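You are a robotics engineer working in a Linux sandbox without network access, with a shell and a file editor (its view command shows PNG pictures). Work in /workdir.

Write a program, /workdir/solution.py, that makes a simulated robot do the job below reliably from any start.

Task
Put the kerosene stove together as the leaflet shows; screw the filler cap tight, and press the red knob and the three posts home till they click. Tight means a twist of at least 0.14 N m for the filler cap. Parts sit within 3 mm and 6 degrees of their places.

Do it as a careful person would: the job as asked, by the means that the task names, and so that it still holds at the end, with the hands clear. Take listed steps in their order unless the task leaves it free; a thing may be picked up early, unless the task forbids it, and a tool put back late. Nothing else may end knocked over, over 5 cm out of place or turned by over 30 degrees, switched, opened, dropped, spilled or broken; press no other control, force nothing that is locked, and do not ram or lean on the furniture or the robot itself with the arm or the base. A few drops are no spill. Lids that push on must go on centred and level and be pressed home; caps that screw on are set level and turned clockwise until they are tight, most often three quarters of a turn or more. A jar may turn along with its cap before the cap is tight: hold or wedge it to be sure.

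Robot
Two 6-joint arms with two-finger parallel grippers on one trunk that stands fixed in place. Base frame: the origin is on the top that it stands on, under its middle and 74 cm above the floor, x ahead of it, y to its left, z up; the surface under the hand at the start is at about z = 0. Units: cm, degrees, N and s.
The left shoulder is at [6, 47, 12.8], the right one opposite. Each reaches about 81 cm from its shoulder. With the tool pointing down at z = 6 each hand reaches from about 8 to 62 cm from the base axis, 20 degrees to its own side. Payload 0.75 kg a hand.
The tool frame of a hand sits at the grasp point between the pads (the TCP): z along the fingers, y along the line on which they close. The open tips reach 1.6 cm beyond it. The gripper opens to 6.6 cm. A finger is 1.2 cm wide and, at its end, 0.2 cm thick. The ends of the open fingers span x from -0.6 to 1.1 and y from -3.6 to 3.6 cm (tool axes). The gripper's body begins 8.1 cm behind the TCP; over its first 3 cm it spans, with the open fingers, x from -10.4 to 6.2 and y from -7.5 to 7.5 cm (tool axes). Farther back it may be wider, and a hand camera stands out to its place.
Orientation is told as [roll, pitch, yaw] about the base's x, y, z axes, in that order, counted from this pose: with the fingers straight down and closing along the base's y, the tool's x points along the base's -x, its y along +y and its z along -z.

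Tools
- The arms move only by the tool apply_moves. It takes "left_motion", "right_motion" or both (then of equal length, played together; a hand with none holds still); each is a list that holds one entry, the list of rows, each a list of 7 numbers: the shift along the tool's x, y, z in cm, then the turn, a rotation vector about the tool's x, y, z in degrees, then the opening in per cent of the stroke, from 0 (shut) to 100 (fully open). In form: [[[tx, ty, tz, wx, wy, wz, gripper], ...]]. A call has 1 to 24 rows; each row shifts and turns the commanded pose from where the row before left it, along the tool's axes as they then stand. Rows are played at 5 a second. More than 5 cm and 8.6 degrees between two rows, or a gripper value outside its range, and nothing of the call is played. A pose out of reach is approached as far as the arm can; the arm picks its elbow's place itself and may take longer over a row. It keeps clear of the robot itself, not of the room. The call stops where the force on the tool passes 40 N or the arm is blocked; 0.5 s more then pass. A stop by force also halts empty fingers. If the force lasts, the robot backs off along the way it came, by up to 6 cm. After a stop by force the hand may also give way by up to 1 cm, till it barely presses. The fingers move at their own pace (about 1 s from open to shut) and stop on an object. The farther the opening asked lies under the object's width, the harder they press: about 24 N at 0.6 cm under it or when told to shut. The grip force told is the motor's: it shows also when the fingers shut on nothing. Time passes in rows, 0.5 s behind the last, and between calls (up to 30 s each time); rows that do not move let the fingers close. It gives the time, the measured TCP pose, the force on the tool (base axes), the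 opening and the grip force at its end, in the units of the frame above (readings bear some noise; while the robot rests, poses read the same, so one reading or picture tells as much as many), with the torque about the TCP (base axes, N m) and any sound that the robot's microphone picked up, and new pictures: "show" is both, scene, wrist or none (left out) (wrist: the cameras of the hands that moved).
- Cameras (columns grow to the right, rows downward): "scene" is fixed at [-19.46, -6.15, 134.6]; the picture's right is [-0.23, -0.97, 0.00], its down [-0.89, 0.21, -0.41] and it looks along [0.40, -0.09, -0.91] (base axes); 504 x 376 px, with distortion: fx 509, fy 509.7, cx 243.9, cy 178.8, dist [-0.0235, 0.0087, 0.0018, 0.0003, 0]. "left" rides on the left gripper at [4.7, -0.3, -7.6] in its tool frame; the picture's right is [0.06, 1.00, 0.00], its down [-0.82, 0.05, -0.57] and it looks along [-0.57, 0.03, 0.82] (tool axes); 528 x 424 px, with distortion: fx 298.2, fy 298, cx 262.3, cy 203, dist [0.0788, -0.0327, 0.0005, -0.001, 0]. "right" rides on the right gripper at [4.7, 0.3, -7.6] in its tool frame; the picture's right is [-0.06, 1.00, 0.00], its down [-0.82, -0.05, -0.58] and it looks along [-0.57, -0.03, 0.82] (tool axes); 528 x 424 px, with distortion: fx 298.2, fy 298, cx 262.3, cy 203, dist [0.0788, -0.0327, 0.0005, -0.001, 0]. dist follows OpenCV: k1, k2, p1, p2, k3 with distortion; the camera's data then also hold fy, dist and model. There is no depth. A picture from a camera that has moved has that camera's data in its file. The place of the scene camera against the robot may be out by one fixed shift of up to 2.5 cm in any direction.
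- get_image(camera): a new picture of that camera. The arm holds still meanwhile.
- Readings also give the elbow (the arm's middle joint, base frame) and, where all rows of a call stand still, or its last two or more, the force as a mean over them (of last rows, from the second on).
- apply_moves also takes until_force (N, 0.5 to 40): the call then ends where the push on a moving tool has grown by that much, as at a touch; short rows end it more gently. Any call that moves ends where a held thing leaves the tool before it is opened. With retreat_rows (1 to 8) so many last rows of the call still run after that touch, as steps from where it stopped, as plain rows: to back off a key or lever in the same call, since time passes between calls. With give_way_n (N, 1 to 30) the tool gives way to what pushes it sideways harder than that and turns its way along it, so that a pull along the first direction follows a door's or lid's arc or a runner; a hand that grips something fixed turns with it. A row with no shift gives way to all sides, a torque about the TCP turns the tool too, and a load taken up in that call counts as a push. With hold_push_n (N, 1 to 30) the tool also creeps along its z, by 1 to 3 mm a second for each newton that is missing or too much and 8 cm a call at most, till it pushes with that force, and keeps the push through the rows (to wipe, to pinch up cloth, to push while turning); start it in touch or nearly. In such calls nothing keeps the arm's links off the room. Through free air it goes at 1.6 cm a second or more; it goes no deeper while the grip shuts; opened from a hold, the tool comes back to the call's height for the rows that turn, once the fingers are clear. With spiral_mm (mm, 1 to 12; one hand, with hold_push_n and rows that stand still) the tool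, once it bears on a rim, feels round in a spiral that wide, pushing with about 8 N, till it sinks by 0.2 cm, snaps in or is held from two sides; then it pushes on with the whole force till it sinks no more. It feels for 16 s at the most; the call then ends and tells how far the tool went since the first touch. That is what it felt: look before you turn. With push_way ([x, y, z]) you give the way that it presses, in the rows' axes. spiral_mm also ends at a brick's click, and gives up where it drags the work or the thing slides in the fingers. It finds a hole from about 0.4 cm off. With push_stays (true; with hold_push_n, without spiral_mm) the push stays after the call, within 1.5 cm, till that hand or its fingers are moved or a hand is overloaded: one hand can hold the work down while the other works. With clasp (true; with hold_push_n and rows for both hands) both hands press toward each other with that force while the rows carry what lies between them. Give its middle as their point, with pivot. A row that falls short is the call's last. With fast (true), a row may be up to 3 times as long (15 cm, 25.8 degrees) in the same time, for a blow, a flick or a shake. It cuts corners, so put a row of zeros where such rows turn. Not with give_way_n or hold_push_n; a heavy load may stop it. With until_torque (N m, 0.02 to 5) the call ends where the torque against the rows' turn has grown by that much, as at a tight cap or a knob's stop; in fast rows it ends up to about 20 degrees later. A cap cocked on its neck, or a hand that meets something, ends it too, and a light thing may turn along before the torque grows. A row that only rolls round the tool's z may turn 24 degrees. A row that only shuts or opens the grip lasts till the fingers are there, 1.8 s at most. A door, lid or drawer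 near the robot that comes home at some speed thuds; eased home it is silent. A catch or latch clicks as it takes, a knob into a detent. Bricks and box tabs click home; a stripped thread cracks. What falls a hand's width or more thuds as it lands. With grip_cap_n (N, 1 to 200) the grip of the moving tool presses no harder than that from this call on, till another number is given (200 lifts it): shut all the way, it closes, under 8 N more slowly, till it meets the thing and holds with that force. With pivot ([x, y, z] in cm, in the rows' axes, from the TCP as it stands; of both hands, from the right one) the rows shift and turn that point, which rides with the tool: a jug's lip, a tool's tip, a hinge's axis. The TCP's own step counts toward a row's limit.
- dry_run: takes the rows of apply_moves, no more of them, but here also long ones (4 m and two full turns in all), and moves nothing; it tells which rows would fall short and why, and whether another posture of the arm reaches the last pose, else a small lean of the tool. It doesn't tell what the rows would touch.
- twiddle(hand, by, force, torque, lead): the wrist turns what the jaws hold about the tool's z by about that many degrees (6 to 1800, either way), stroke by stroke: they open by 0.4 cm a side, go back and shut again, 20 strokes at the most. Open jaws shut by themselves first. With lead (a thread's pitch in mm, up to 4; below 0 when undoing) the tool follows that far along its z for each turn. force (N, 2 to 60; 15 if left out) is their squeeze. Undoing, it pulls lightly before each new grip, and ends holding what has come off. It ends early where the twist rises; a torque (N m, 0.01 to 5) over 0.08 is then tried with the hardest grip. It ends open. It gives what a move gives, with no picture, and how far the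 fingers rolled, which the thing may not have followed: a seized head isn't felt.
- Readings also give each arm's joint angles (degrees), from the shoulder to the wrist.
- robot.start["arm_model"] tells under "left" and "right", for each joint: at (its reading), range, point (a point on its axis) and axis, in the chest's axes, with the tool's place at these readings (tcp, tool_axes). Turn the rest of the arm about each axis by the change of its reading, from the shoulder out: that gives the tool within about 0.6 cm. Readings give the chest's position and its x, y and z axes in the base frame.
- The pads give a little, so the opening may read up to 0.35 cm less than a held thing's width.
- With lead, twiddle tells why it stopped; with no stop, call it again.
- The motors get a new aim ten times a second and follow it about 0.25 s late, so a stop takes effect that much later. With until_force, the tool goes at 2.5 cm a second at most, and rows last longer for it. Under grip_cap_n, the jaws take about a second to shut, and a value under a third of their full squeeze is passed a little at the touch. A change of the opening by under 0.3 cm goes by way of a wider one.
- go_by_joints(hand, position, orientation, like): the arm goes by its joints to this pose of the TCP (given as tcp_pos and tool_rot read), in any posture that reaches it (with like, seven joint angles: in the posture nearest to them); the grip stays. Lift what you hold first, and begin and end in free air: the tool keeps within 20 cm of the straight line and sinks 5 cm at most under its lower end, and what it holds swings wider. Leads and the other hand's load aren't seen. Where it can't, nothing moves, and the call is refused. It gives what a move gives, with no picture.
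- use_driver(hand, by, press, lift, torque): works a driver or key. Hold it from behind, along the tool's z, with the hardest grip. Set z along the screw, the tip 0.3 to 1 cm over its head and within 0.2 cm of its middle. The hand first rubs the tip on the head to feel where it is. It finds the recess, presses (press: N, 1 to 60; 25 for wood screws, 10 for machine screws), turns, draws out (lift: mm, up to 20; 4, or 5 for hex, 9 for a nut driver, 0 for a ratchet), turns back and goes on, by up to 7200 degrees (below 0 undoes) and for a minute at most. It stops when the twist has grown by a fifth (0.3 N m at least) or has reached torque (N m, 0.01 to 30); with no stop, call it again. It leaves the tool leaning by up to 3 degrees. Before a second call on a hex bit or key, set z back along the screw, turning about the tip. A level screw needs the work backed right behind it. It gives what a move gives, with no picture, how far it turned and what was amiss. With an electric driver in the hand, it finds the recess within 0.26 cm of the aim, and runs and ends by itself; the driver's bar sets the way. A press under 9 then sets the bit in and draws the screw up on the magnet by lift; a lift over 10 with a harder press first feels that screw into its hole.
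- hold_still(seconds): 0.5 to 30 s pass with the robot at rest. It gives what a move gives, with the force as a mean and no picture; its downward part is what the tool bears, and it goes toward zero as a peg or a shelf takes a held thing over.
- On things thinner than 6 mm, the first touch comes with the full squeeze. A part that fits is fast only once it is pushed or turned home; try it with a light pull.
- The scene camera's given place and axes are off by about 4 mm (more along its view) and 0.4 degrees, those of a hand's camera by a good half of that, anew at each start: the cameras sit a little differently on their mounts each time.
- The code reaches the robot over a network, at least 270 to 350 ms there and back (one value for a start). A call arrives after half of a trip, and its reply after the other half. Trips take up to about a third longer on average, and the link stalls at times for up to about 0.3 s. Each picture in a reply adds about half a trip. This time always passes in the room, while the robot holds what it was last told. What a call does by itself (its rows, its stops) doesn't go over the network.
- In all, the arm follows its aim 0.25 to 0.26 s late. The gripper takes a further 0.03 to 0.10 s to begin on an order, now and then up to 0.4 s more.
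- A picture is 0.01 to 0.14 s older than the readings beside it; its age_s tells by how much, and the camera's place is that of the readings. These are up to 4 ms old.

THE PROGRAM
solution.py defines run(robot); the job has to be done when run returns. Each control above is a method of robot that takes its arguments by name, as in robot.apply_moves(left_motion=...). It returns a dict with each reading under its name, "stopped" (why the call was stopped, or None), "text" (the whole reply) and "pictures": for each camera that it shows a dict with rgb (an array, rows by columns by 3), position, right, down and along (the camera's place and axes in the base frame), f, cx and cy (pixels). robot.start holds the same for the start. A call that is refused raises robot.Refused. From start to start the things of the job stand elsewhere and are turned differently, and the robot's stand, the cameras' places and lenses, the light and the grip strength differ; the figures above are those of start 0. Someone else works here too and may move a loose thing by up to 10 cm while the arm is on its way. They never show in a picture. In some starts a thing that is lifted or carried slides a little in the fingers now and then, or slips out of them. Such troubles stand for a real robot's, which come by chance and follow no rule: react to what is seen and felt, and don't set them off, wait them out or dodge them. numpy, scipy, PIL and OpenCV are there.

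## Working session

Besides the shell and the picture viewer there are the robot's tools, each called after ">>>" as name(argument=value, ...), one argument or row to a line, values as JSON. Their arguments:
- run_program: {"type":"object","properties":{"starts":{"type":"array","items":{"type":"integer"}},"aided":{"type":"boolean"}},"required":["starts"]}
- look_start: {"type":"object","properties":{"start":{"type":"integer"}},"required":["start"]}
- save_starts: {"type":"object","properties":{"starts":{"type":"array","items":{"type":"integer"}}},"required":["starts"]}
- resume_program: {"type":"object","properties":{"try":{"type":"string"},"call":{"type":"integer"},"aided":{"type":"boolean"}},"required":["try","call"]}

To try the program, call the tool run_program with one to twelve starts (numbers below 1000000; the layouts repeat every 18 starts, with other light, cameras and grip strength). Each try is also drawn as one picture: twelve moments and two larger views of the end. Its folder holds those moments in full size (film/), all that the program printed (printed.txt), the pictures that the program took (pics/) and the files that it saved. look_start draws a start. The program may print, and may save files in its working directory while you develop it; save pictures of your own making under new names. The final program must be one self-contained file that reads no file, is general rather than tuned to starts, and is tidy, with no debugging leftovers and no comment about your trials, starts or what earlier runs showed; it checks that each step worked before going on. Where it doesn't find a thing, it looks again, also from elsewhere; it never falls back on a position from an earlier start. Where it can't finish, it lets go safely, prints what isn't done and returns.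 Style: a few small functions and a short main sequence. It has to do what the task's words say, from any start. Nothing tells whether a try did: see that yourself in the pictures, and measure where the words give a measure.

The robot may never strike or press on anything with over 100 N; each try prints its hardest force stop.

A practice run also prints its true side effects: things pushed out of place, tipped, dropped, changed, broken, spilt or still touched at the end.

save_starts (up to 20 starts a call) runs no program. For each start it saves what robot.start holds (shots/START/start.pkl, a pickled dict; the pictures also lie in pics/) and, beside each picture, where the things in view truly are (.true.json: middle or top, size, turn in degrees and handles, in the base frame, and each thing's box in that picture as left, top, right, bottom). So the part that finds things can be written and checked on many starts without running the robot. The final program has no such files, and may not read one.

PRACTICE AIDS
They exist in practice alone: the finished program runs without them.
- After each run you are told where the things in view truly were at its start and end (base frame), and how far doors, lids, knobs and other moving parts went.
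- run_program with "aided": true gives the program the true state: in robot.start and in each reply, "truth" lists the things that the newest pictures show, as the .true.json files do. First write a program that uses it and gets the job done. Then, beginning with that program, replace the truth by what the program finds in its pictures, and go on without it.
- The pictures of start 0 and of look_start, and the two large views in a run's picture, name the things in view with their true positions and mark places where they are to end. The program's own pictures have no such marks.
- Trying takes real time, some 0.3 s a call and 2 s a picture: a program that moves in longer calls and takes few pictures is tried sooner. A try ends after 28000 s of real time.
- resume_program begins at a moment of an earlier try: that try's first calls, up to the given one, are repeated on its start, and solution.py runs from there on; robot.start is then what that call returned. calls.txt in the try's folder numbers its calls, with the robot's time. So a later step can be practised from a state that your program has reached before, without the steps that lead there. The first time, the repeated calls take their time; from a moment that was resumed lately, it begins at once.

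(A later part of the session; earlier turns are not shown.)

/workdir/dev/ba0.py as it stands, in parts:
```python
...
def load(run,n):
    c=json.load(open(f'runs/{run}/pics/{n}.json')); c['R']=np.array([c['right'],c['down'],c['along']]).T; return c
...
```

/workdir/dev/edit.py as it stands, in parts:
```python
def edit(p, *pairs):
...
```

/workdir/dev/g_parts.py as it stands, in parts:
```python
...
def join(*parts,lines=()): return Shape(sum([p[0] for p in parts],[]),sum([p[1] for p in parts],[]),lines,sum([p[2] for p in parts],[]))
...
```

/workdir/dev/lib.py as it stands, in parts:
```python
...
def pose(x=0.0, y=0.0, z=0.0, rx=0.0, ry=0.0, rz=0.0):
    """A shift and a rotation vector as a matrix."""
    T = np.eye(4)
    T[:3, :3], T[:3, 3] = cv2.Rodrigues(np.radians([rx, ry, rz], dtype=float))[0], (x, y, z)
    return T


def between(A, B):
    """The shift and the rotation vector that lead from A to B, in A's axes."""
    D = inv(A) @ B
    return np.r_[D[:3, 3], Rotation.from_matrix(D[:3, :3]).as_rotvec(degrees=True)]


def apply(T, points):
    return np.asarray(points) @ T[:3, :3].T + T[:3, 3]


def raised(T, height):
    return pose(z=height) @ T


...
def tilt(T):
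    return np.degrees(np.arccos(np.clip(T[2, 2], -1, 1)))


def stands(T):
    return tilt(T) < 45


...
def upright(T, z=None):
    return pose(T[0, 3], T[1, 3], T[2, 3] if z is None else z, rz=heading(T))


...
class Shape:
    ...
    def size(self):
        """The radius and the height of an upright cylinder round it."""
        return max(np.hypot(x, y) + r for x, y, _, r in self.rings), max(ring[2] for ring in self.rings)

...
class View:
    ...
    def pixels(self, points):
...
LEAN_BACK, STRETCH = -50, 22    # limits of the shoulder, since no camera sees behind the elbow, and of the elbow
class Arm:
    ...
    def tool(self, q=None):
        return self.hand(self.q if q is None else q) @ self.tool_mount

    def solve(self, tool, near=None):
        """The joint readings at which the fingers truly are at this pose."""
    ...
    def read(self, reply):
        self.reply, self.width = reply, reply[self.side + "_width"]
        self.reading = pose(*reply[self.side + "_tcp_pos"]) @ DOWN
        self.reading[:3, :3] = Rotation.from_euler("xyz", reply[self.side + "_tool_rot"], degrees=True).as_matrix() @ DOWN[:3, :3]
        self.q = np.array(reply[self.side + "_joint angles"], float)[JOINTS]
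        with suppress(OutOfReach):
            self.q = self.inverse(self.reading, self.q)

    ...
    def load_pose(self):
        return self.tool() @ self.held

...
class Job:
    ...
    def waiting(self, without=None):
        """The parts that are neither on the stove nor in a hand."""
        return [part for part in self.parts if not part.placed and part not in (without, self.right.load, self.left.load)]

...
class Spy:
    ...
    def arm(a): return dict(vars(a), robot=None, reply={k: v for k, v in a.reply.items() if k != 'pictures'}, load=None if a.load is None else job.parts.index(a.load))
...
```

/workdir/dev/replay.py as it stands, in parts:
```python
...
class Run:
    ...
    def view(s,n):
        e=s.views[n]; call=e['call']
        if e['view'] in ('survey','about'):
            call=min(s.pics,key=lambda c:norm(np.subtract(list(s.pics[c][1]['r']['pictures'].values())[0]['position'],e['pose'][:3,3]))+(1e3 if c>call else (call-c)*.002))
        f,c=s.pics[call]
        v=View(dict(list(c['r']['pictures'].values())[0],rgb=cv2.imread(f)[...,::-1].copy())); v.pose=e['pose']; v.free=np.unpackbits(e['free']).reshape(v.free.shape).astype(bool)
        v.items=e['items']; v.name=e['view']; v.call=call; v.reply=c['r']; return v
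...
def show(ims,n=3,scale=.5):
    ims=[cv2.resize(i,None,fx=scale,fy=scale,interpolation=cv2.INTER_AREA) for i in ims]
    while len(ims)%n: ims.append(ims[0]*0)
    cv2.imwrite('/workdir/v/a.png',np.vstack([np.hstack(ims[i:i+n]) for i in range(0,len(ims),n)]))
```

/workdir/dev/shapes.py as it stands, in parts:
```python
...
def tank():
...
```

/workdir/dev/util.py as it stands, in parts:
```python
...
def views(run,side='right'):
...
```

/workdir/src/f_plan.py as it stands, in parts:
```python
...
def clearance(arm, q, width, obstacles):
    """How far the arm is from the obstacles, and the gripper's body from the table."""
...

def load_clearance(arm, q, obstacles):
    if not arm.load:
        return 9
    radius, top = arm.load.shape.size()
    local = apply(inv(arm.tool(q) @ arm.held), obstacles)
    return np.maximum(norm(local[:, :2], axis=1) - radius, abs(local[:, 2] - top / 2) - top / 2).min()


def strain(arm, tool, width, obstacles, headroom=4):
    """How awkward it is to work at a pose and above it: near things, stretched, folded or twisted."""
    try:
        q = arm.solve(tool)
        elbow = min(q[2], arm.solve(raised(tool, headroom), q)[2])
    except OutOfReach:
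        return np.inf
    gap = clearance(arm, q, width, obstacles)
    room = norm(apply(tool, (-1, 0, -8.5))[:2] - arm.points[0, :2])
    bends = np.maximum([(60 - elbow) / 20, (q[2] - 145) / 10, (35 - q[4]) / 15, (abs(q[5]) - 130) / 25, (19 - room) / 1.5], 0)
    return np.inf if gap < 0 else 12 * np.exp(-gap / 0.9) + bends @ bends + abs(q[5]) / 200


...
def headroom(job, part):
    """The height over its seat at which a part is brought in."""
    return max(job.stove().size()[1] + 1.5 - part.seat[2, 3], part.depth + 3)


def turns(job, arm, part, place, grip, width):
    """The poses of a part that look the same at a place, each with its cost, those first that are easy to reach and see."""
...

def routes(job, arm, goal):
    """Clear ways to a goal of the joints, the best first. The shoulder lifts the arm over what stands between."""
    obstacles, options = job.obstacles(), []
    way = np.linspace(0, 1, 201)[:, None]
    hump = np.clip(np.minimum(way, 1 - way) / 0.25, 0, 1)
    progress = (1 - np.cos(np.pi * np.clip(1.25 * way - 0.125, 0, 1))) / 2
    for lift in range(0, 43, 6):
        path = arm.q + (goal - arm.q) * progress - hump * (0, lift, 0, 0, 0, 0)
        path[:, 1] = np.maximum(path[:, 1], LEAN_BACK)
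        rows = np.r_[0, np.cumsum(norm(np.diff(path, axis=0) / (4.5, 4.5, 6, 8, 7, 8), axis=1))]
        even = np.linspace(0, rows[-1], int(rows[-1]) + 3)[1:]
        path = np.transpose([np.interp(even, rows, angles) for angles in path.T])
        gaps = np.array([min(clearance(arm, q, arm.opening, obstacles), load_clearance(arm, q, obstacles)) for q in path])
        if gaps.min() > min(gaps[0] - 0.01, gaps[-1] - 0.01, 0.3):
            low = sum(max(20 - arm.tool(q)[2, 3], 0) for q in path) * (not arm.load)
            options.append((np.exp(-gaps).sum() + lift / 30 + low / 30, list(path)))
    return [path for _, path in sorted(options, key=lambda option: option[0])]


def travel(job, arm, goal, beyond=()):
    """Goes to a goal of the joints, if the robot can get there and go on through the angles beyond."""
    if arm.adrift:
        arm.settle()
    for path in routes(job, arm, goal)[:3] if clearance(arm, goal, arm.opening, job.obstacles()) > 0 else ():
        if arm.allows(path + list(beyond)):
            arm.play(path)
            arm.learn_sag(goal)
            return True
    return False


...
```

```bash
cd /workdir && python3 - <<'EOF'
import sys; sys.path.insert(0,'dev')
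from edit import edit
edit('f_plan.py',(("def load_clearance","def strain"),'''def leeway(arm, q, obstacles):
    """How far the arm and what it holds are from the obstacles."""
    gap = clearance(arm, q, arm.opening, obstacles)
    if not arm.load:
        return gap
    radius, top = arm.load.shape.size()
    local = apply(inv(arm.tool(q) @ arm.held), obstacles)
    return min(gap, np.maximum(norm(local[:, :2], axis=1) - radius, abs(local[:, 2] - top / 2) - top / 2).min())


'''),
(("def routes","def travel"),'''def in_rows(path, pace=1.0):
    """Cuts a way through joint angles into steps of even length, a row for each."""
    rows = np.r_[0, np.cumsum(norm(np.diff(path, axis=0) / (4.5, 4.5, 6, 8, 7, 8), axis=1))] / pace
    even = np.linspace(0, rows[-1], int(rows[-1]) + 3)[1:]
    return list(np.transpose([np.interp(even, rows, angles) for angles in np.transpose(path)]))


def high_way(arm, goal, lift):
    """The way on which the shoulder lifts the arm by so many degrees over what stands between."""
    way = np.linspace(0, 1, 201)
    path = arm.q + np.outer(1 - np.cos(np.pi * np.clip(1.25 * way - 0.125, 0, 1)), goal - arm.q) / 2
    path[:, 1] = np.maximum(path[:, 1] - lift * np.minimum(np.minimum(way, 1 - way) / 0.25, 1), LEAN_BACK)
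    return in_rows(path)


def low_way(arm, goal, obstacles):
    """The way on which a load goes gently, level and no higher than it has to, so that it would not fall far."""
    def level(q, z):
        return arm.solve(upright(arm.tool(q) @ arm.held, z) @ inv(arm.held), q)
    steps, ends = np.linspace(arm.q, goal, 25), [(arm.tool(q) @ arm.held)[2, 3] for q in (arm.q, goal)]
    needs = [next((z for z in np.arange(min(ends), 30, 1.5) if leeway(arm, level(q, z), obstacles) > 2.2), 30) for q in steps]
    needs = np.array([ends[0], *needs, ends[1]])
    heights = np.minimum(np.maximum.accumulate(needs), np.maximum.accumulate(needs[::-1])[::-1])
    return in_rows([arm.q, *map(level, steps, heights[1:]), goal], 0.6)


def routes(job, arm, goal):
    """Clear ways to a goal of the joints, the best first."""
    obstacles, options = job.obstacles(), []
    ways = [(lift / 30, high_way(arm, goal, lift)) for lift in range(0, 43, 6)]
    if arm.load and stands(arm.load_pose()) and tilt(arm.tool(goal) @ arm.held) < 5:
        with suppress(OutOfReach):
            ways.append((-np.inf, low_way(arm, goal, obstacles)))
    for cost, path in ways:
        gaps = np.array([leeway(arm, q, obstacles) for q in path])
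        if gaps.min() > min(gaps[0] - 0.01, gaps[-1] - 0.01, 0.3):
            low = sum(max(20 - arm.tool(q)[2, 3], 0) for q in path) * (not arm.load)
            options.append((cost + np.exp(-gaps).sum() + low / 30, path))
    return [path for _, path in sorted(options, key=lambda option: option[0])]


'''))
EOF
python3 build.py lib; cat > dev/t38.py <<'EOF'
# low ways for every carry of run 030
import sys,re,time; sys.path.insert(0,'/workdir/dev')
from ds1 import *
D=pickle.load(open('dev/held030.pkl','rb')); runs={}
for g in D:
    if g['run'][-3:] not in sys.argv[1:]: continue
    R=runs.setdefault(g['run'],None) or Run(g['run']); runs[g['run']]=R
    job=R.job(g['call']+1); arm=job.right; part=job.waiting()[0]; k=g['looks'][0]
    if part.name!=g['part']: continue
    E={e['call']:e for e in R.log if 'r' in e}
    lift=next(c for c in range(g['call']+1,k['call']) if 'right_width' in E[c]['r'] and part.width-.5<E[c]['r']['right_width']<part.width+.5 and E[c]['r']['right_grip_force']>10)+1
    arm.read(E[lift]['r']); arm.opening=0; arm.load=part; arm.held=inv(k['tool'])@k['guess']
    for cost,seat in turns(job,arm,part,job.tank.pose@part.seat,inv(arm.held),part.width+.7)[:1]:
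        goal=arm.solve(raised(seat,headroom(job,part))@inv(arm.held)); t=time.time(); ways=routes(job,arm,goal); t=time.time()-t
        obs=job.obstacles()
        try: low=low_way(arm,goal,obs); ok=len(ways[0])==len(low)
        except OutOfReach as e: ok=e
        p=ways[0]
        print(g['run'][-3:],part.name,ok,len(p),f'{t:.1f}s gap {min(leeway(arm,q,obs) for q in p):.1f}','tilt %.0f'%max(tilt(arm.tool(q)@arm.held) for q in p),' '.join('%.0f'%(arm.tool(q)@arm.held)[2,3] for q in p))
EOF
python3 dev/t38.py 105 109 113
```

```text
Traceback (most recent call last):
  File "/workdir/dev/t38.py", line 13, in <module>
    for cost,seat in turns(job,arm,part,job.tank.pose@part.seat,inv(arm.held),part.width+.7)[:1]:
                                        ~~~~~~~~~~~~~^~~~~~~~~~
ValueError: matmul: Input operand 0 does not have enough dimensions (has 0, gufunc core with signature (n?,k),(k,m?)->(n?,m?) requires 1)
```

```bash
cd /workdir && sed -i 's/if part.name!=g\[.part.\]: continue/if part.name!=g["part"] or job.tank.pose is None: continue/' dev/t38.py && python3 dev/t38.py 105 109 113
```

```text
105 cap True 20 0.3s gap 2.0 tilt 0 4 4 4 4 4 4 5 6 8 9 9 9 9 9 9 9 9 9 9 10
105 tube True 17 0.3s gap 1.5 tilt 0 5 5 5 5 5 5 6 8 9 10 10 10 10 10 11 11 10
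105 tube True 37 0.5s gap 1.8 tilt 0 5 5 7 8 8 8 8 8 8 9 10 12 13 15 16 17 17 17 17 17 17 15 14 13 12 12 12 12 12 12 12 12 12 12 12 12 12
105 tube True 38 0.4s gap 2.1 tilt 0 4 4 4 4 5 7 8 10 11 13 14 16 17 17 17 17 17 17 17 17 17 17 16 15 13 13 13 13 13 13 13 13 13 13 13 13 12 12
105 tube True 37 0.5s gap 1.8 tilt 0 5 7 8 8 8 8 8 8 8 9 11 13 14 16 17 17 17 17 17 17 16 15 14 12 13 13 13 13 13 13 13 13 13 13 13 12 12
105 tube True 72 0.7s gap 1.5 tilt 0 4 4 4 4 4 5 7 9 11 13 15 17 17 17 17 17 17 17 17 17 17 17 17 17 17 17 17 16 16 15 14 13 13 13 13 13 13 13 13 13 13 13 13 13 13 13 13 13 13 13 13 13 13 13 13 13 13 13 13 13 13 13 13 13 13 13 13 13 13 13 12 12
105 tube True 46 0.5s gap 1.7 tilt 0 5 5 5 6 7 8 8 8 9 9 11 12 14 15 17 17 17 17 17 16 16 15 14 13 12 12 12 12 12 12 12 12 12 12 12 12 12 12 12 12 12 12 12 12 12 12
105 shield True 61 0.5s gap 1.6 tilt 0 5 7 8 9 11 12 13 15 16 18 19 20 22 23 24 26 27 28 30 29 28 27 25 24 23 22 20 19 18 16 15 14 13 13 13 13 13 13 13 13 13 13 13 13 13 13 13 13 13 13 13 13 13 13 13 13 13 13 13 13 12
105 wide sleeve True 34 0.4s gap 1.5 tilt 0 3 3 3 3 3 5 5 5 5 5 5 5 5 5 6 7 8 9 11 12 14 15 16 18 18 18 18 18 18 18 18 18 18 16
105 narrow sleeve True 33 0.5s gap 1.9 tilt 0 3 3 3 3 3 3 3 3 4 5 6 6 8 9 9 9 10 12 14 15 17 18 18 18 18 18 18 18 18 18 18 18 18
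105 spreader True 27 0.6s gap 2.0 tilt 0 3 3 3 4 6 8 8 9 10 12 13 15 16 18 18 18 18 18 18 18 18 18 18 18 18 18 19
105 post True 21 0.4s gap 2.3 tilt 0 5 5 5 6 7 8 8 8 9 10 11 12 13 14 15 16 17 17 18 19 19
105 post True 48 0.7s gap 2.2 tilt 0 5 5 5 5 5 5 5 5 5 5 7 8 8 9 10 11 12 13 14 15 16 17 18 18 19 20 21 21 21 21 21 21 21 21 21 20 20 20 20 20 20 20 20 20 20 20 20 20
105 post True 39 0.5s gap 1.9 tilt 0 5 5 5 5 5 5 5 5 5 5 5 5 5 5 5 5 5 5 5 5 5 6 7 9 9 9 9 10 11 13 14 16 17 18 18 18 18 19 20
105 ring True 39 0.9s gap 1.6 tilt 0 4 6 7 8 9 10 12 13 15 16 18 19 20 22 22 22 22 22 22 22 22 22 22 22 22 22 22 22 22 22 22 22 22 22 22 22 22 22 21
109 cap True 22 0.3s gap 2.2 tilt 0 4 4 4 4 4 4 4 5 6 7 8 9 9 9 9 9 9 9 9 9 9 10
109 tube True 22 0.4s gap 1.5 tilt 0 4 4 4 4 4 4 6 7 9 10 10 10 10 10 10 10 10 10 12 12 12 10
109 tube True 39 0.4s gap 2.1 tilt 0 4 4 4 4 4 4 4 4 4 4 4 4 4 4 4 4 4 4 4 4 4 4 5 6 8 9 10 10 10 10 10 10 10 10 10 10 10 11 12
109 tube True 22 0.3s gap 2.1 tilt 0 4 4 4 4 4 4 4 4 5 7 8 9 10 10 10 10 11 12 13 13 13 12
109 tube True 26 0.4s gap 1.8 tilt 0 6 6 6 6 6 6 6 6 6 6 6 6 7 9 10 10 10 10 11 12 13 13 13 13 13 12
109 tube True 56 0.6s gap 1.9 tilt 0 4 4 4 4 4 4 4 5 7 8 10 12 13 15 16 16 16 15 14 14 13 13 13 13 13 13 13 13 13 13 13 13 13 13 13 13 13 13 13 13 13 13 13 13 13 13 13 13 13 13 13 13 13 13 13 12
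109 tube True 50 0.5s gap 2.1 tilt 0 6 6 6 6 6 6 6 6 6 6 6 6 6 6 6 7 9 10 12 13 15 16 16 16 15 14 13 13 13 13 13 13 13 13 13 13 13 13 13 13 13 13 13 13 13 13 13 13 13 12
109 shield True 36 0.5s gap 1.6 tilt 0 4 4 4 4 5 6 6 6 6 6 6 6 6 6 6 6 6 6 6 6 7 9 9 9 11 12 13 13 13 13 13 13 13 13 13 12
109 wide sleeve True 69 0.5s gap 0.8 tilt 1 4 5 7 8 9 10 12 13 14 15 17 18 19 20 21 23 24 25 26 27 28 29 30 29 29 28 27 27 26 25 24 23 23 22 21 20 19 18 18 18 18 18 18 18 18 18 18 18 18 18 18 18 18 18 18 18 18 18 18 18 18 18 18 18 18 18 18 18 16
109 narrow sleeve True 44 0.5s gap 1.8 tilt 0 3 3 3 3 3 3 3 3 3 3 3 4 5 5 5 5 5 5 5 5 5 5 5 5 5 7 8 9 10 12 14 15 17 18 18 18 18 18 18 18 18 18 18 18
109 spreader True 31 0.6s gap 2.2 tilt 0 4 4 5 6 8 8 8 9 10 11 13 14 16 17 19 19 19 19 19 19 19 19 19 19 19 19 19 19 19 19 19
109 post True 42 0.4s gap 2.0 tilt 0 5 5 5 5 5 5 5 5 5 5 5 5 5 5 5 5 5 5 5 5 5 5 6 8 8 8 8 8 8 8 8 9 11 12 13 14 16 17 17 18 18 19
109 post True 44 0.6s gap 1.8 tilt 0 6 6 6 6 6 6 6 6 6 6 6 6 6 6 6 7 8 10 11 12 13 14 16 17 18 19 20 21 21 21 21 21 20 20 20 20 20 20 20 20 20 20 20 20
109 post True 38 0.4s gap 1.8 tilt 0 4 4 4 4 4 4 4 4 4 4 4 4 4 4 4 4 4 4 4 4 4 6 7 9 10 10 11 13 14 15 17 18 18 18 18 18 19 20
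109 ring True 35 0.8s gap 2.1 tilt 0 4 6 7 8 8 10 11 12 14 15 17 18 20 21 22 22 22 22 22 22 22 22 22 22 22 22 22 22 22 22 22 22 22 22 21
113 cap True 27 0.3s gap 2.1 tilt 0 4 4 4 4 4 4 4 5 6 7 9 9 9 9 9 9 9 9 10 10 10 10 10 10 10 10 10
113 tube True 20 0.4s gap 1.5 tilt 0 6 6 6 7 7 7 7 7 7 7 8 10 10 10 10 10 10 11 12 10
113 tube True 40 0.5s gap 1.9 tilt 0 5 5 7 8 8 8 8 8 9 11 12 14 15 17 17 17 17 17 17 17 16 15 14 13 12 12 12 12 12 12 12 12 12 12 12 12 12 12 12 12
113 tube True 42 0.5s gap 1.9 tilt 0 4 4 4 6 7 9 10 12 13 14 16 16 16 16 16 16 16 16 16 16 16 15 14 13 13 13 13 13 13 13 13 13 13 13 13 13 13 13 13 13 12 12
113 tube True 40 0.5s gap 2.1 tilt 0 6 8 8 8 8 8 8 10 12 13 15 16 16 16 16 16 16 16 16 15 14 13 13 13 13 13 13 13 13 13 13 13 13 13 13 13 13 13 12 12
113 tube True 62 0.6s gap 1.3 tilt 0 4 4 4 4 6 8 10 12 14 16 17 17 17 17 17 17 17 16 15 15 14 13 13 13 13 13 13 13 13 13 13 13 13 13 13 13 13 13 13 13 13 13 13 13 13 13 13 13 13 13 13 13 13 13 13 13 13 13 13 13 12 12
113 tube True 50 0.5s gap 1.8 tilt 0 5 5 5 6 7 9 10 10 10 11 12 14 16 16 16 16 16 16 15 14 14 13 13 13 13 13 13 13 13 13 13 13 13 13 13 13 13 13 13 13 13 13 13 13 13 13 13 13 13 12
113 shield True 63 0.5s gap 1.1 tilt 0 5 7 8 9 11 12 13 15 16 18 19 20 22 23 24 26 27 28 29 29 28 27 26 24 23 22 21 19 18 17 15 14 13 13 13 13 13 13 13 13 13 13 13 13 13 13 13 13 13 13 13 13 13 13 13 13 13 13 13 13 13 13 12
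113 wide sleeve True 60 0.5s gap 0.4 tilt 0 5 6 7 9 10 11 13 14 15 17 18 19 21 22 23 25 26 27 28 29 30 29 28 27 26 25 23 22 21 20 19 18 17 17 17 17 17 17 17 17 17 17 17 17 17 17 17 17 17 17 17 17 17 17 17 17 17 17 17 16
113 narrow sleeve True 33 0.5s gap 1.8 tilt 0 3 3 3 3 3 3 3 3 4 6 6 7 9 9 9 10 12 14 15 17 18 20 20 20 20 20 20 20 20 20 20 19 18
113 spreader True 28 0.6s gap 2.2 tilt 0 3 3 3 4 6 7 8 9 9 10 11 13 15 16 18 18 20 20 20 20 20 20 20 20 20 20 20 19
113 post True 23 0.3s gap 2.2 tilt 0 5 5 5 5 5 5 5 6 8 8 8 8 9 11 12 13 14 15 17 17 18 18 19
113 post True 48 0.6s gap 2.0 tilt 0 5 5 5 5 5 5 5 5 5 5 5 5 5 5 6 8 9 11 12 13 14 15 16 17 18 19 20 20 21 22 22 22 22 22 21 21 20 20 20 20 20 20 20 20 20 20 20 20
113 post True 41 0.4s gap 1.9 tilt 0 5 5 5 5 5 5 5 5 5 5 5 5 5 5 5 5 5 5 5 5 5 5 5 5 5 6 8 10 10 10 10 12 13 15 16 17 17 17 17 19 20
113 ring True 37 0.7s gap 1.7 tilt 0 3 3 3 4 5 7 8 9 11 12 14 15 17 18 20 21 21 21 21 21 21 21 21 21 21 21 21 21 21 21 21 21 21 21 21 21 21
```

```bash
cd /workdir && python3 - <<'EOF'
import sys; sys.path.insert(0,'dev')
from edit import edit
edit('f_plan.py',(("def low_way","def routes"),'''def low_way(arm, goal, obstacles):
    """The way on which a load goes gently, level and no higher than it has to, so that it would not fall far."""
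    def level(q, z):
        return arm.solve(upright(arm.tool(q) @ arm.held, z) @ inv(arm.held), q)

    def least_lift(q):
        gaps = np.array([leeway(arm, q, obstacles - (0, 0, lift)) for lift in range(0, 20, 2)])
        return 2 * np.argmax(gaps > min(2, gaps.max() - 0.5))
    steps, ends = np.linspace(arm.q, goal, 25), [(arm.tool(q) @ arm.held)[2, 3] for q in (arm.q, goal)]
    needs = [ends[0], *(min(ends) + least_lift(level(q, min(ends))) for q in steps), ends[1]]
    heights = np.minimum(np.maximum.accumulate(needs), np.maximum.accumulate(needs[::-1])[::-1])
    return in_rows([arm.q, *map(level, steps, heights[1:]), goal], 0.6)


'''))
EOF
python3 build.py lib; python3 dev/t38.py 104 105 106 107 108 109 110 111 112 113 114 115 > v/low.txt; awk '{print $2,$3,$4}' v/low.txt | sed 's/[0-9]//g' | sort | uniq -c; grep -E "shield|wide|ring" v/low.txt | cut -c1-190
```

```text
     12 cap True 
     10 narrow sleeve True
     29 post True 
      1 post a pose
      9 ring True 
     12 shield True 
     10 spreader True 
     71 tube True 
      1 tube a pose
     11 wide sleeve True
104 shield True 36 0.4s gap 1.7 tilt 0 4 4 4 4 4 5 6 6 6 6 6 6 6 6 6 6 6 6 6 6 7 8 9 11 12 12 12 13 13 14 14 14 14 14 14 12
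104 wide sleeve True 47 0.5s gap 1.5 tilt 0 4 4 4 4 4 4 4 4 4 4 4 5 6 6 6 6 6 6 6 6 6 6 6 6 6 6 7 8 9 10 12 13 14 16 17 18 18 18 18 18 18 18 18 18 18 18 16
105 shield True 35 0.4s gap 1.7 tilt 0 4 4 4 6 6 6 6 6 6 6 6 6 6 6 6 6 6 6 6 7 8 9 11 12 12 12 12 13 14 14 14 14 14 14 12
105 wide sleeve True 32 0.4s gap 1.5 tilt 0 3 3 3 3 3 5 5 5 5 5 5 5 5 5 6 7 8 10 11 13 14 16 17 17 17 17 17 17 17 17 17 16
105 ring True 39 0.6s gap 1.6 tilt 0 4 6 7 8 9 11 12 13 15 16 18 19 21 22 22 22 22 22 22 22 22 22 22 22 22 22 22 22 22 22 22 22 22 22 22 22 22 22 21
106 shield True 41 0.5s gap 1.7 tilt 0 4 4 4 4 4 4 4 4 5 6 6 6 6 6 6 6 6 6 6 6 6 6 6 6 7 8 9 10 11 12 12 13 14 14 14 14 14 14 14 14 12
106 wide sleeve True 48 0.5s gap 1.3 tilt 0 3 3 3 3 3 4 5 5 5 5 5 5 5 5 5 5 5 5 5 5 5 5 5 5 6 7 7 7 8 10 11 12 14 15 17 17 17 17 17 17 17 17 17 17 17 17 17 16
106 ring True 38 0.5s gap 1.7 tilt 0 4 4 4 4 4 5 6 8 9 11 12 13 15 16 18 19 21 22 22 22 22 22 22 22 22 22 22 22 22 22 22 22 22 22 22 22 22 21
107 shield True 39 0.5s gap 1.7 tilt 0 4 4 4 4 4 4 5 6 6 6 6 6 6 6 6 6 6 6 6 6 6 6 6 7 8 9 10 11 12 12 13 14 14 14 14 14 14 14 12
107 wide sleeve True 48 0.6s gap 1.2 tilt 0 4 4 4 4 4 4 4 4 4 4 4 5 6 6 6 6 6 6 6 6 6 6 6 6 6 6 6 8 9 10 10 11 12 13 14 16 17 18 18 18 18 18 18 18 18 18 17 16
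107 ring True 39 0.5s gap 2.0 tilt 0 4 4 4 5 6 8 9 11 12 13 15 16 18 19 21 22 22 22 22 22 22 22 22 22 22 22 22 22 22 22 22 22 22 22 22 22 22 22 21
108 shield True 35 0.4s gap 1.7 tilt 0 4 4 4 6 7 8 10 10 10 10 10 10 10 10 10 10 10 10 10 10 10 10 10 11 12 12 13 14 14 14 14 14 14 14 12
108 wide sleeve True 48 0.5s gap 1.0 tilt 0 4 4 4 4 4 5 6 6 6 6 6 6 6 6 6 6 6 6 6 6 6 6 6 6 6 6 6 7 8 10 10 10 11 13 14 15 17 18 18 18 18 18 18 18 18 18 18 16
108 ring True 36 0.4s gap 2.0 tilt 0 4 4 4 6 7 8 10 11 13 14 16 17 19 20 22 22 22 22 22 22 22 22 22 22 22 22 22 22 22 22 22 22 22 22 22 21
109 shield True 37 0.5s gap 1.7 tilt 0 4 4 4 4 5 6 6 6 6 6 6 6 6 6 6 6 6 6 6 6 7 8 9 10 11 12 12 13 14 14 14 14 14 14 14 14 12
109 wide sleeve True 38 0.7s gap 1.5 tilt 0 3 3 3 3 3 3 3 4 5 5 5 5 5 5 5 5 5 5 5 6 7 8 9 11 12 14 15 17 17 17 17 17 17 17 17 17 17 16
109 ring True 35 0.5s gap 2.1 tilt 0 4 6 7 8 8 10 11 12 14 15 17 18 20 21 22 22 22 22 22 22 22 22 22 22 22 22 22 22 22 22 22 22 22 22 21
110 shield True 37 0.4s gap 1.7 tilt 0 4 4 4 4 4 4 4 5 6 6 6 6 6 6 6 6 6 6 6 7 8 8 9 10 11 12 12 12 13 14 14 14 14 14 14 14 12
110 wide sleeve True 38 0.5s gap 1.5 tilt 0 3 3 3 3 3 3 3 4 5 5 5 5 5 5 5 5 5 5 5 6 7 8 9 11 12 14 15 17 17 17 17 17 17 17 17 17 17 16
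110 ring True 38 0.5s gap 1.6 tilt 0 4 4 5 7 8 9 11 12 13 15 16 18 19 21 22 22 22 22 22 22 22 22 22 22 22 22 22 22 22 22 22 22 22 22 22 22 22 21
111 shield True 36 0.4s gap 1.6 tilt 0 4 4 4 4 4 4 4 4 5 6 6 6 6 6 6 6 6 6 6 6 7 8 9 10 11 12 12 13 14 14 14 14 14 14 14 12
111 wide sleeve True 32 0.4s gap 1.5 tilt 0 4 4 4 4 4 6 6 6 6 6 6 6 6 6 6 7 9 10 10 12 13 14 16 17 18 18 18 18 18 18 18 16
111 ring True 38 0.4s gap 1.7 tilt 0 4 4 5 7 8 9 11 12 14 15 17 18 20 21 22 22 22 22 22 22 21 21 21 21 22 22 22 22 21 21 21 21 21 21 21 21 21 21
112 shield True 34 0.4s gap 1.7 tilt 0 4 4 4 5 6 6 6 6 6 6 6 6 6 6 6 6 6 6 7 8 9 10 11 12 12 13 14 14 14 14 14 14 14 12
112 wide sleeve True 47 0.5s gap 1.2 tilt 0 4 4 4 4 4 4 4 4 4 4 4 4 4 5 6 6 6 6 6 6 6 6 6 6 6 6 7 9 10 10 10 12 13 14 15 17 18 18 18 18 18 18 18 18 18 17 16
112 ring True 39 0.5s gap 1.5 tilt 0 4 6 7 8 9 10 12 13 14 16 17 19 20 22 22 22 22 22 22 22 22 22 22 22 22 22 22 22 22 22 22 22 22 22 22 22 22 22 21
113 shield True 38 0.4s gap 1.6 tilt 0 4 4 4 4 4 4 4 4 5 6 8 9 10 10 10 10 10 10 10 10 10 10 10 10 10 10 11 12 12 13 14 14 14 14 14 14 14 12
113 wide sleeve True 37 0.4s gap 1.4 tilt 0 4 4 4 5 6 6 6 6 6 6 6 6 6 6 6 6 6 6 6 7 9 10 10 11 12 14 15 16 18 18 18 18 18 18 18 18 16
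113 ring True 37 0.5s gap 1.7 tilt 0 3 3 3 4 5 7 8 9 11 12 14 15 17 18 20 21 21 21 21 21 21 21 21 21 21 21 21 21 21 21 21 21 21 21 21 21 21
114 shield True 38 0.4s gap 1.7 tilt 0 4 4 4 4 5 6 8 9 10 10 10 10 10 10 10 10 10 10 10 10 10 10 10 10 10 11 12 12 13 14 14 14 14 14 14 14 14 12
115 shield True 36 0.4s gap 1.7 tilt 0 4 4 4 4 5 7 8 9 10 10 10 10 10 10 10 10 10 10 10 10 10 10 10 11 12 12 12 12 13 14 14 14 14 14 14 12
115 wide sleeve True 34 0.4s gap 1.2 tilt 0 4 4 4 4 4 6 6 6 6 6 6 6 6 6 6 6 7 8 9 10 11 12 14 15 16 18 18 18 18 18 18 18 18 16
```

```bash
cd /workdir && grep -E "view .* (pre narrow|survey)|examined|ends" runs/030_start115/log.txt | tail -22 | cut -c1-150; python3 - <<'EOF'
import sys; sys.path.insert(0,'dev')
from replay import *
R=Run('030_start115'); ns=[n for n,e in R.views.items() if e['call']>470]
ims=[]
for n in [n for n in ns if 'pre' in R.views[n]['view']][:2]+ns[-3:]:
    v=R.view(n); u,w=v.pixels(apply(v.items[0],[0,0,3.6])).astype(int)
    im=cv2.copyMakeBorder(v.rgb,100,100,100,100,0)[w:w+200,u:u+200,::-1]; ims.append(cv2.resize((255*(im/255.)**.7).astype(np.uint8)[::-1,::-1],None,fx=2,fy=2,interpolation=cv2.INTER_CUBIC))
show(ims,5,1)
EOF
```

```text
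[640 1265] view 133 survey
[640 1265] view 134 survey
[640 1265] view 135 survey
[640 1265] view 136 survey
[640 1265] view 137 survey
[640 1265] view 138 survey
[640 1265] view 139 survey
[640 1265] view 140 survey
[640 1265] view 141 survey
[640 1265] view 142 survey
[640 1265] view 143 survey
[640 1265] view 144 survey
[640 1265] view 145 survey
[640 1265] view 146 survey
[640 1265] view 147 survey
[640 1265] examined [31.44 30.56  0.  ] False None
[640 1265] examined [31.24 25.98  2.39] True None
[640 1265] examined [32.95 29.43  2.39] True None
[640 1265] examined [31.74 31.98  2.39] True None
[643 1290] ends [(np.float64(0.5199754402948278), 204), (np.float64(0.5089795189551125), 210)]
[643 1290] view 148 survey
[643 1290] examined [40.11 18.44  2.39] True (array([46.27, 23.8 ,  2.42]), 90)Traceback (most recent call last):
  File "<stdin>", line 7, in <module>
cv2.error: OpenCV(4.12.0) /io/opencv/modules/imgproc/src/resize.cpp:4208: error: (-215:Assertion failed) !ssize.empty() in function 'resize'
```

View /workdir/v/a.png

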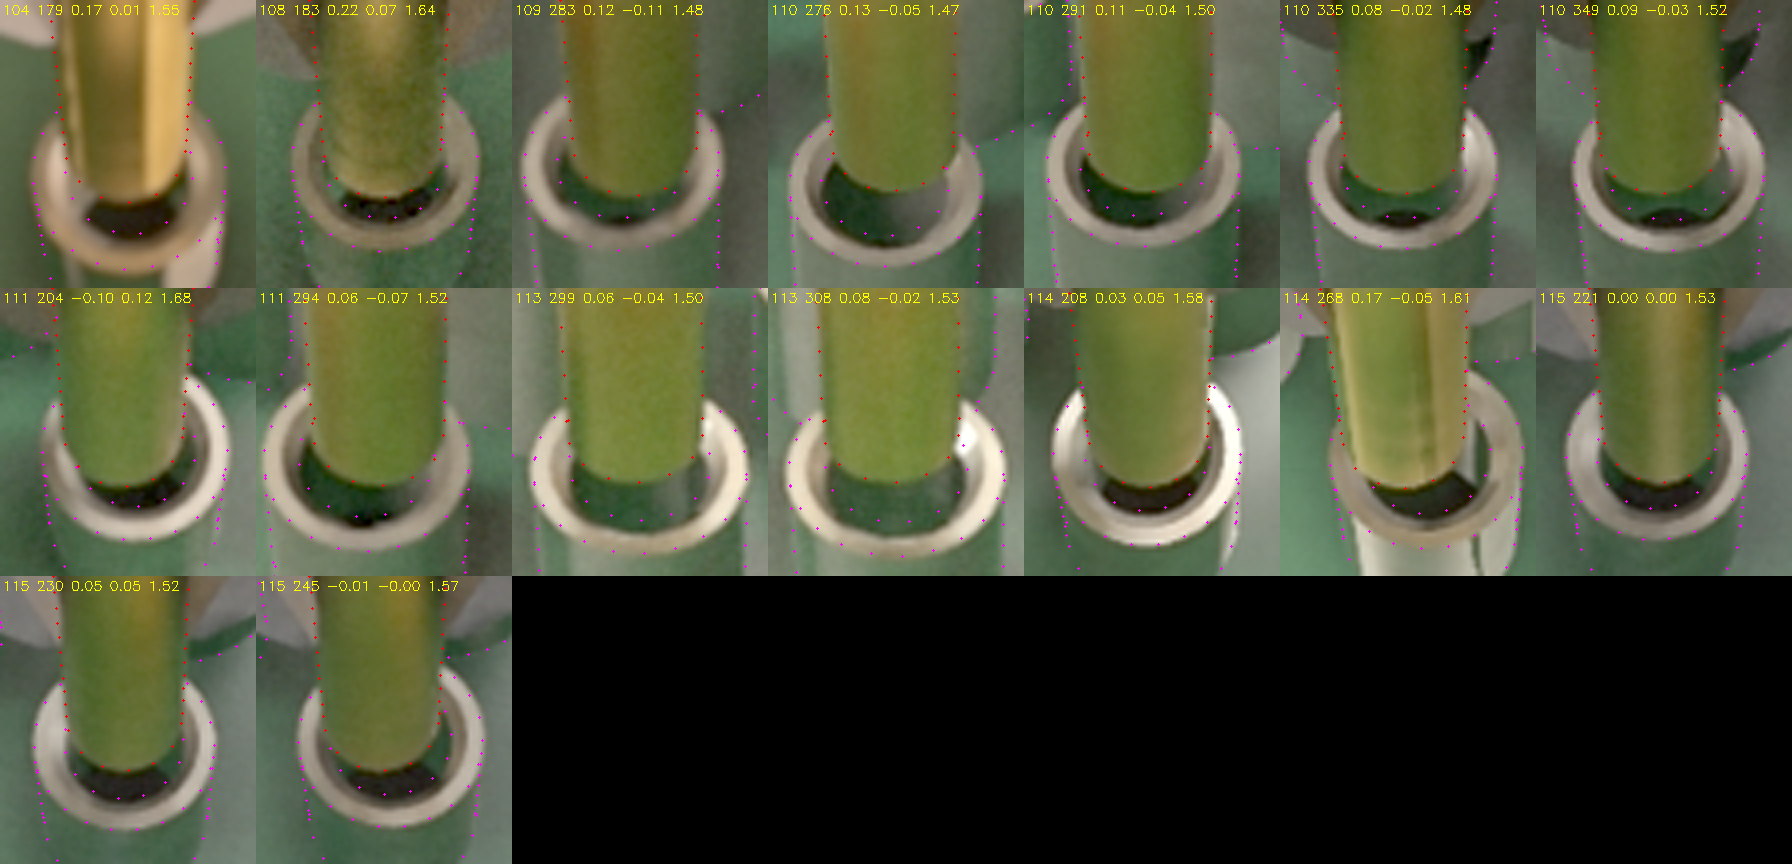

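```bash
cd /workdir && grep -nE "grasp narrow|pre narrow|TROUBLE|examined|ends|>>|survey narrow|place " runs/030_start115/log.txt | sed -n '/grasp narrow/,$p' | cut -c1-190 | head -50; python3 - <<'EOF'
import sys; sys.path.insert(0,'dev')
from replay import *
R=Run('030_start115'); cs=[c for c in R.pics if c>480]; print(cs)
ims=[]
for c in cs[:1]+cs[-1:]+cs[12:16]:
    im=cv2.imread(R.pics[c][0]); im=np.ascontiguousarray((255*(im/255.)**.7).astype(np.uint8)[::-1,::-1]); cv2.putText(im,str(c),(2,14),0,.5,(0,255,255),1); ims.append(im)
show(ims,3,1.1)
EOF
```

```text
820:[483 976] grasp narrow sleeve cost 0.38 lean 16.0 heading -45.0 [40.25 16.9   0.  ]
823:[486 989] view 106 pre narrow sleeve 0.50
829:[492 1002]   >> apply_moves stopped in row 7 (left hand): the held thing left the tool; the commanded pose is now the measured one
830:[492 1002] TROUBLE the narrow sleeve has left the fingers
861:[530 1059] survey narrow sleeve None
886:[560 1108] survey narrow sleeve (array([31.43, 30.52]), 0)
907:[560 1108] examined [31.43 30.52  0.  ] False None
908:[560 1108] examined [31.65 26.66  2.39] True None
909:[560 1108] examined [31.74 29.48  2.39] True None
910:[560 1108] examined [31.74 31.98  2.39] True None
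911:[562 1128] examined [40.11 18.44  2.39] True None
912:[562 1128] examined [31.  28.5  0. ] False None
913:[563 1128]   >> dry_run right hand would fall short: row 8, 9, 10, 11, 12, 14, 15, 16, 17, 18, 19 (row 8: the arm is stretched; short by 0.8 cm and 1.0 degrees; no clear posture reaches 
914:[564 1128]   >> dry_run right hand would fall short: row 14, 15, 16, 17, 18, 19, 20, 21 (row 14: the arm would meet the robot's body; short by 2.3 cm and 2.0 degrees; no clear posture re
915:[565 1128]   >> dry_run right hand would fall short: row 15, 16, 17, 18, 19, 20, 21, 22, 23 (row 15: the arm would meet the robot's body; short by 1.4 cm and 1.0 degrees; no clear postur
916:[565 1128] examined [40.44 16.68  0.05] False None
918:[567 1135] place [38.  0.  0.] 0.38
919:[567 1135] grasp narrow sleeve cost 0.38 lean 16.0 heading -45.0 [40.44 16.68  0.05]
922:[570 1148] view 127 pre narrow sleeve 0.17
923:[570 1148] TROUBLE the narrow sleeve is not where it was
924:[571 1150]   >> apply_moves stops so far: 1, the hardest at 47 N | stopped in row 5 (right hand): the force on the tool passed its limit at 47 N (the readings are from after the stop); t
925:[572 1152]   >> apply_moves stops so far: 1, the hardest at 47 N
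927:[573 1154]   >> apply_moves stops so far: 1, the hardest at 47 N
929:[574 1156]   >> apply_moves stops so far: 1, the hardest at 47 N
931:[575 1158]   >> apply_moves stops so far: 1, the hardest at 47 N
933:[576 1160]   >> apply_moves stops so far: 1, the hardest at 47 N
935:[578 1165]   >> apply_moves stops so far: 1, the hardest at 47 N
937:[579 1166]   >> go_by_joints stops so far: 1, the hardest at 47 N
938:[581 1172]   >> apply_moves stops so far: 1, the hardest at 47 N
939:[582 1173]   >> apply_moves stops so far: 1, the hardest at 47 N
941:[583 1174]   >> apply_moves stops so far: 1, the hardest at 47 N
942:[585 1178]   >> apply_moves stops so far: 1, the hardest at 47 N
944:[586 1178]   >> apply_moves stops so far: 1, the hardest at 47 N
945:[588 1182]   >> apply_moves stops so far: 1, the hardest at 47 N
947:[589 1183]   >> apply_moves stops so far: 1, the hardest at 47 N
948:[591 1186]   >> apply_moves stops so far: 1, the hardest at 47 N
950:[592 1187]   >> apply_moves stops so far: 1, the hardest at 47 N
951:[594 1190]   >> apply_moves stops so far: 1, the hardest at 47 N
953:[595 1191]   >> apply_moves stops so far: 1, the hardest at 47 N
954:[597 1194]   >> apply_moves stops so far: 1, the hardest at 47 N
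956:[598 1196]   >> apply_moves stops so far: 1, the hardest at 47 N
957:[600 1198]   >> apply_moves stops so far: 1, the hardest at 47 N
959:[601 1199]   >> apply_moves stops so far: 1, the hardest at 47 N
960:[603 1202]   >> apply_moves stops so far: 1, the hardest at 47 N
962:[604 1203]   >> apply_moves stops so far: 1, the hardest at 47 N
963:[606 1206]   >> apply_moves stops so far: 1, the hardest at 47 N
965:[607 1208]   >> apply_moves stops so far: 1, the hardest at 47 N
966:[609 1211]   >> apply_moves stops so far: 1, the hardest at 47 N
968:[610 1212]   >> apply_moves stops so far: 1, the hardest at 47 N
987:[610 1212] survey narrow sleeve None
[483, 486, 503, 506, 509, 512, 515, 518, 521, 524, 527, 530, 533, 536, 539, 542, 545, 548, 551, 554, 557, 560, 570, 583, 586, 589, 592, 595, 598, 601, 604, 607, 610, 613, 616, 619, 622, 625, 628, 631, 634, 637, 640, 643]
```

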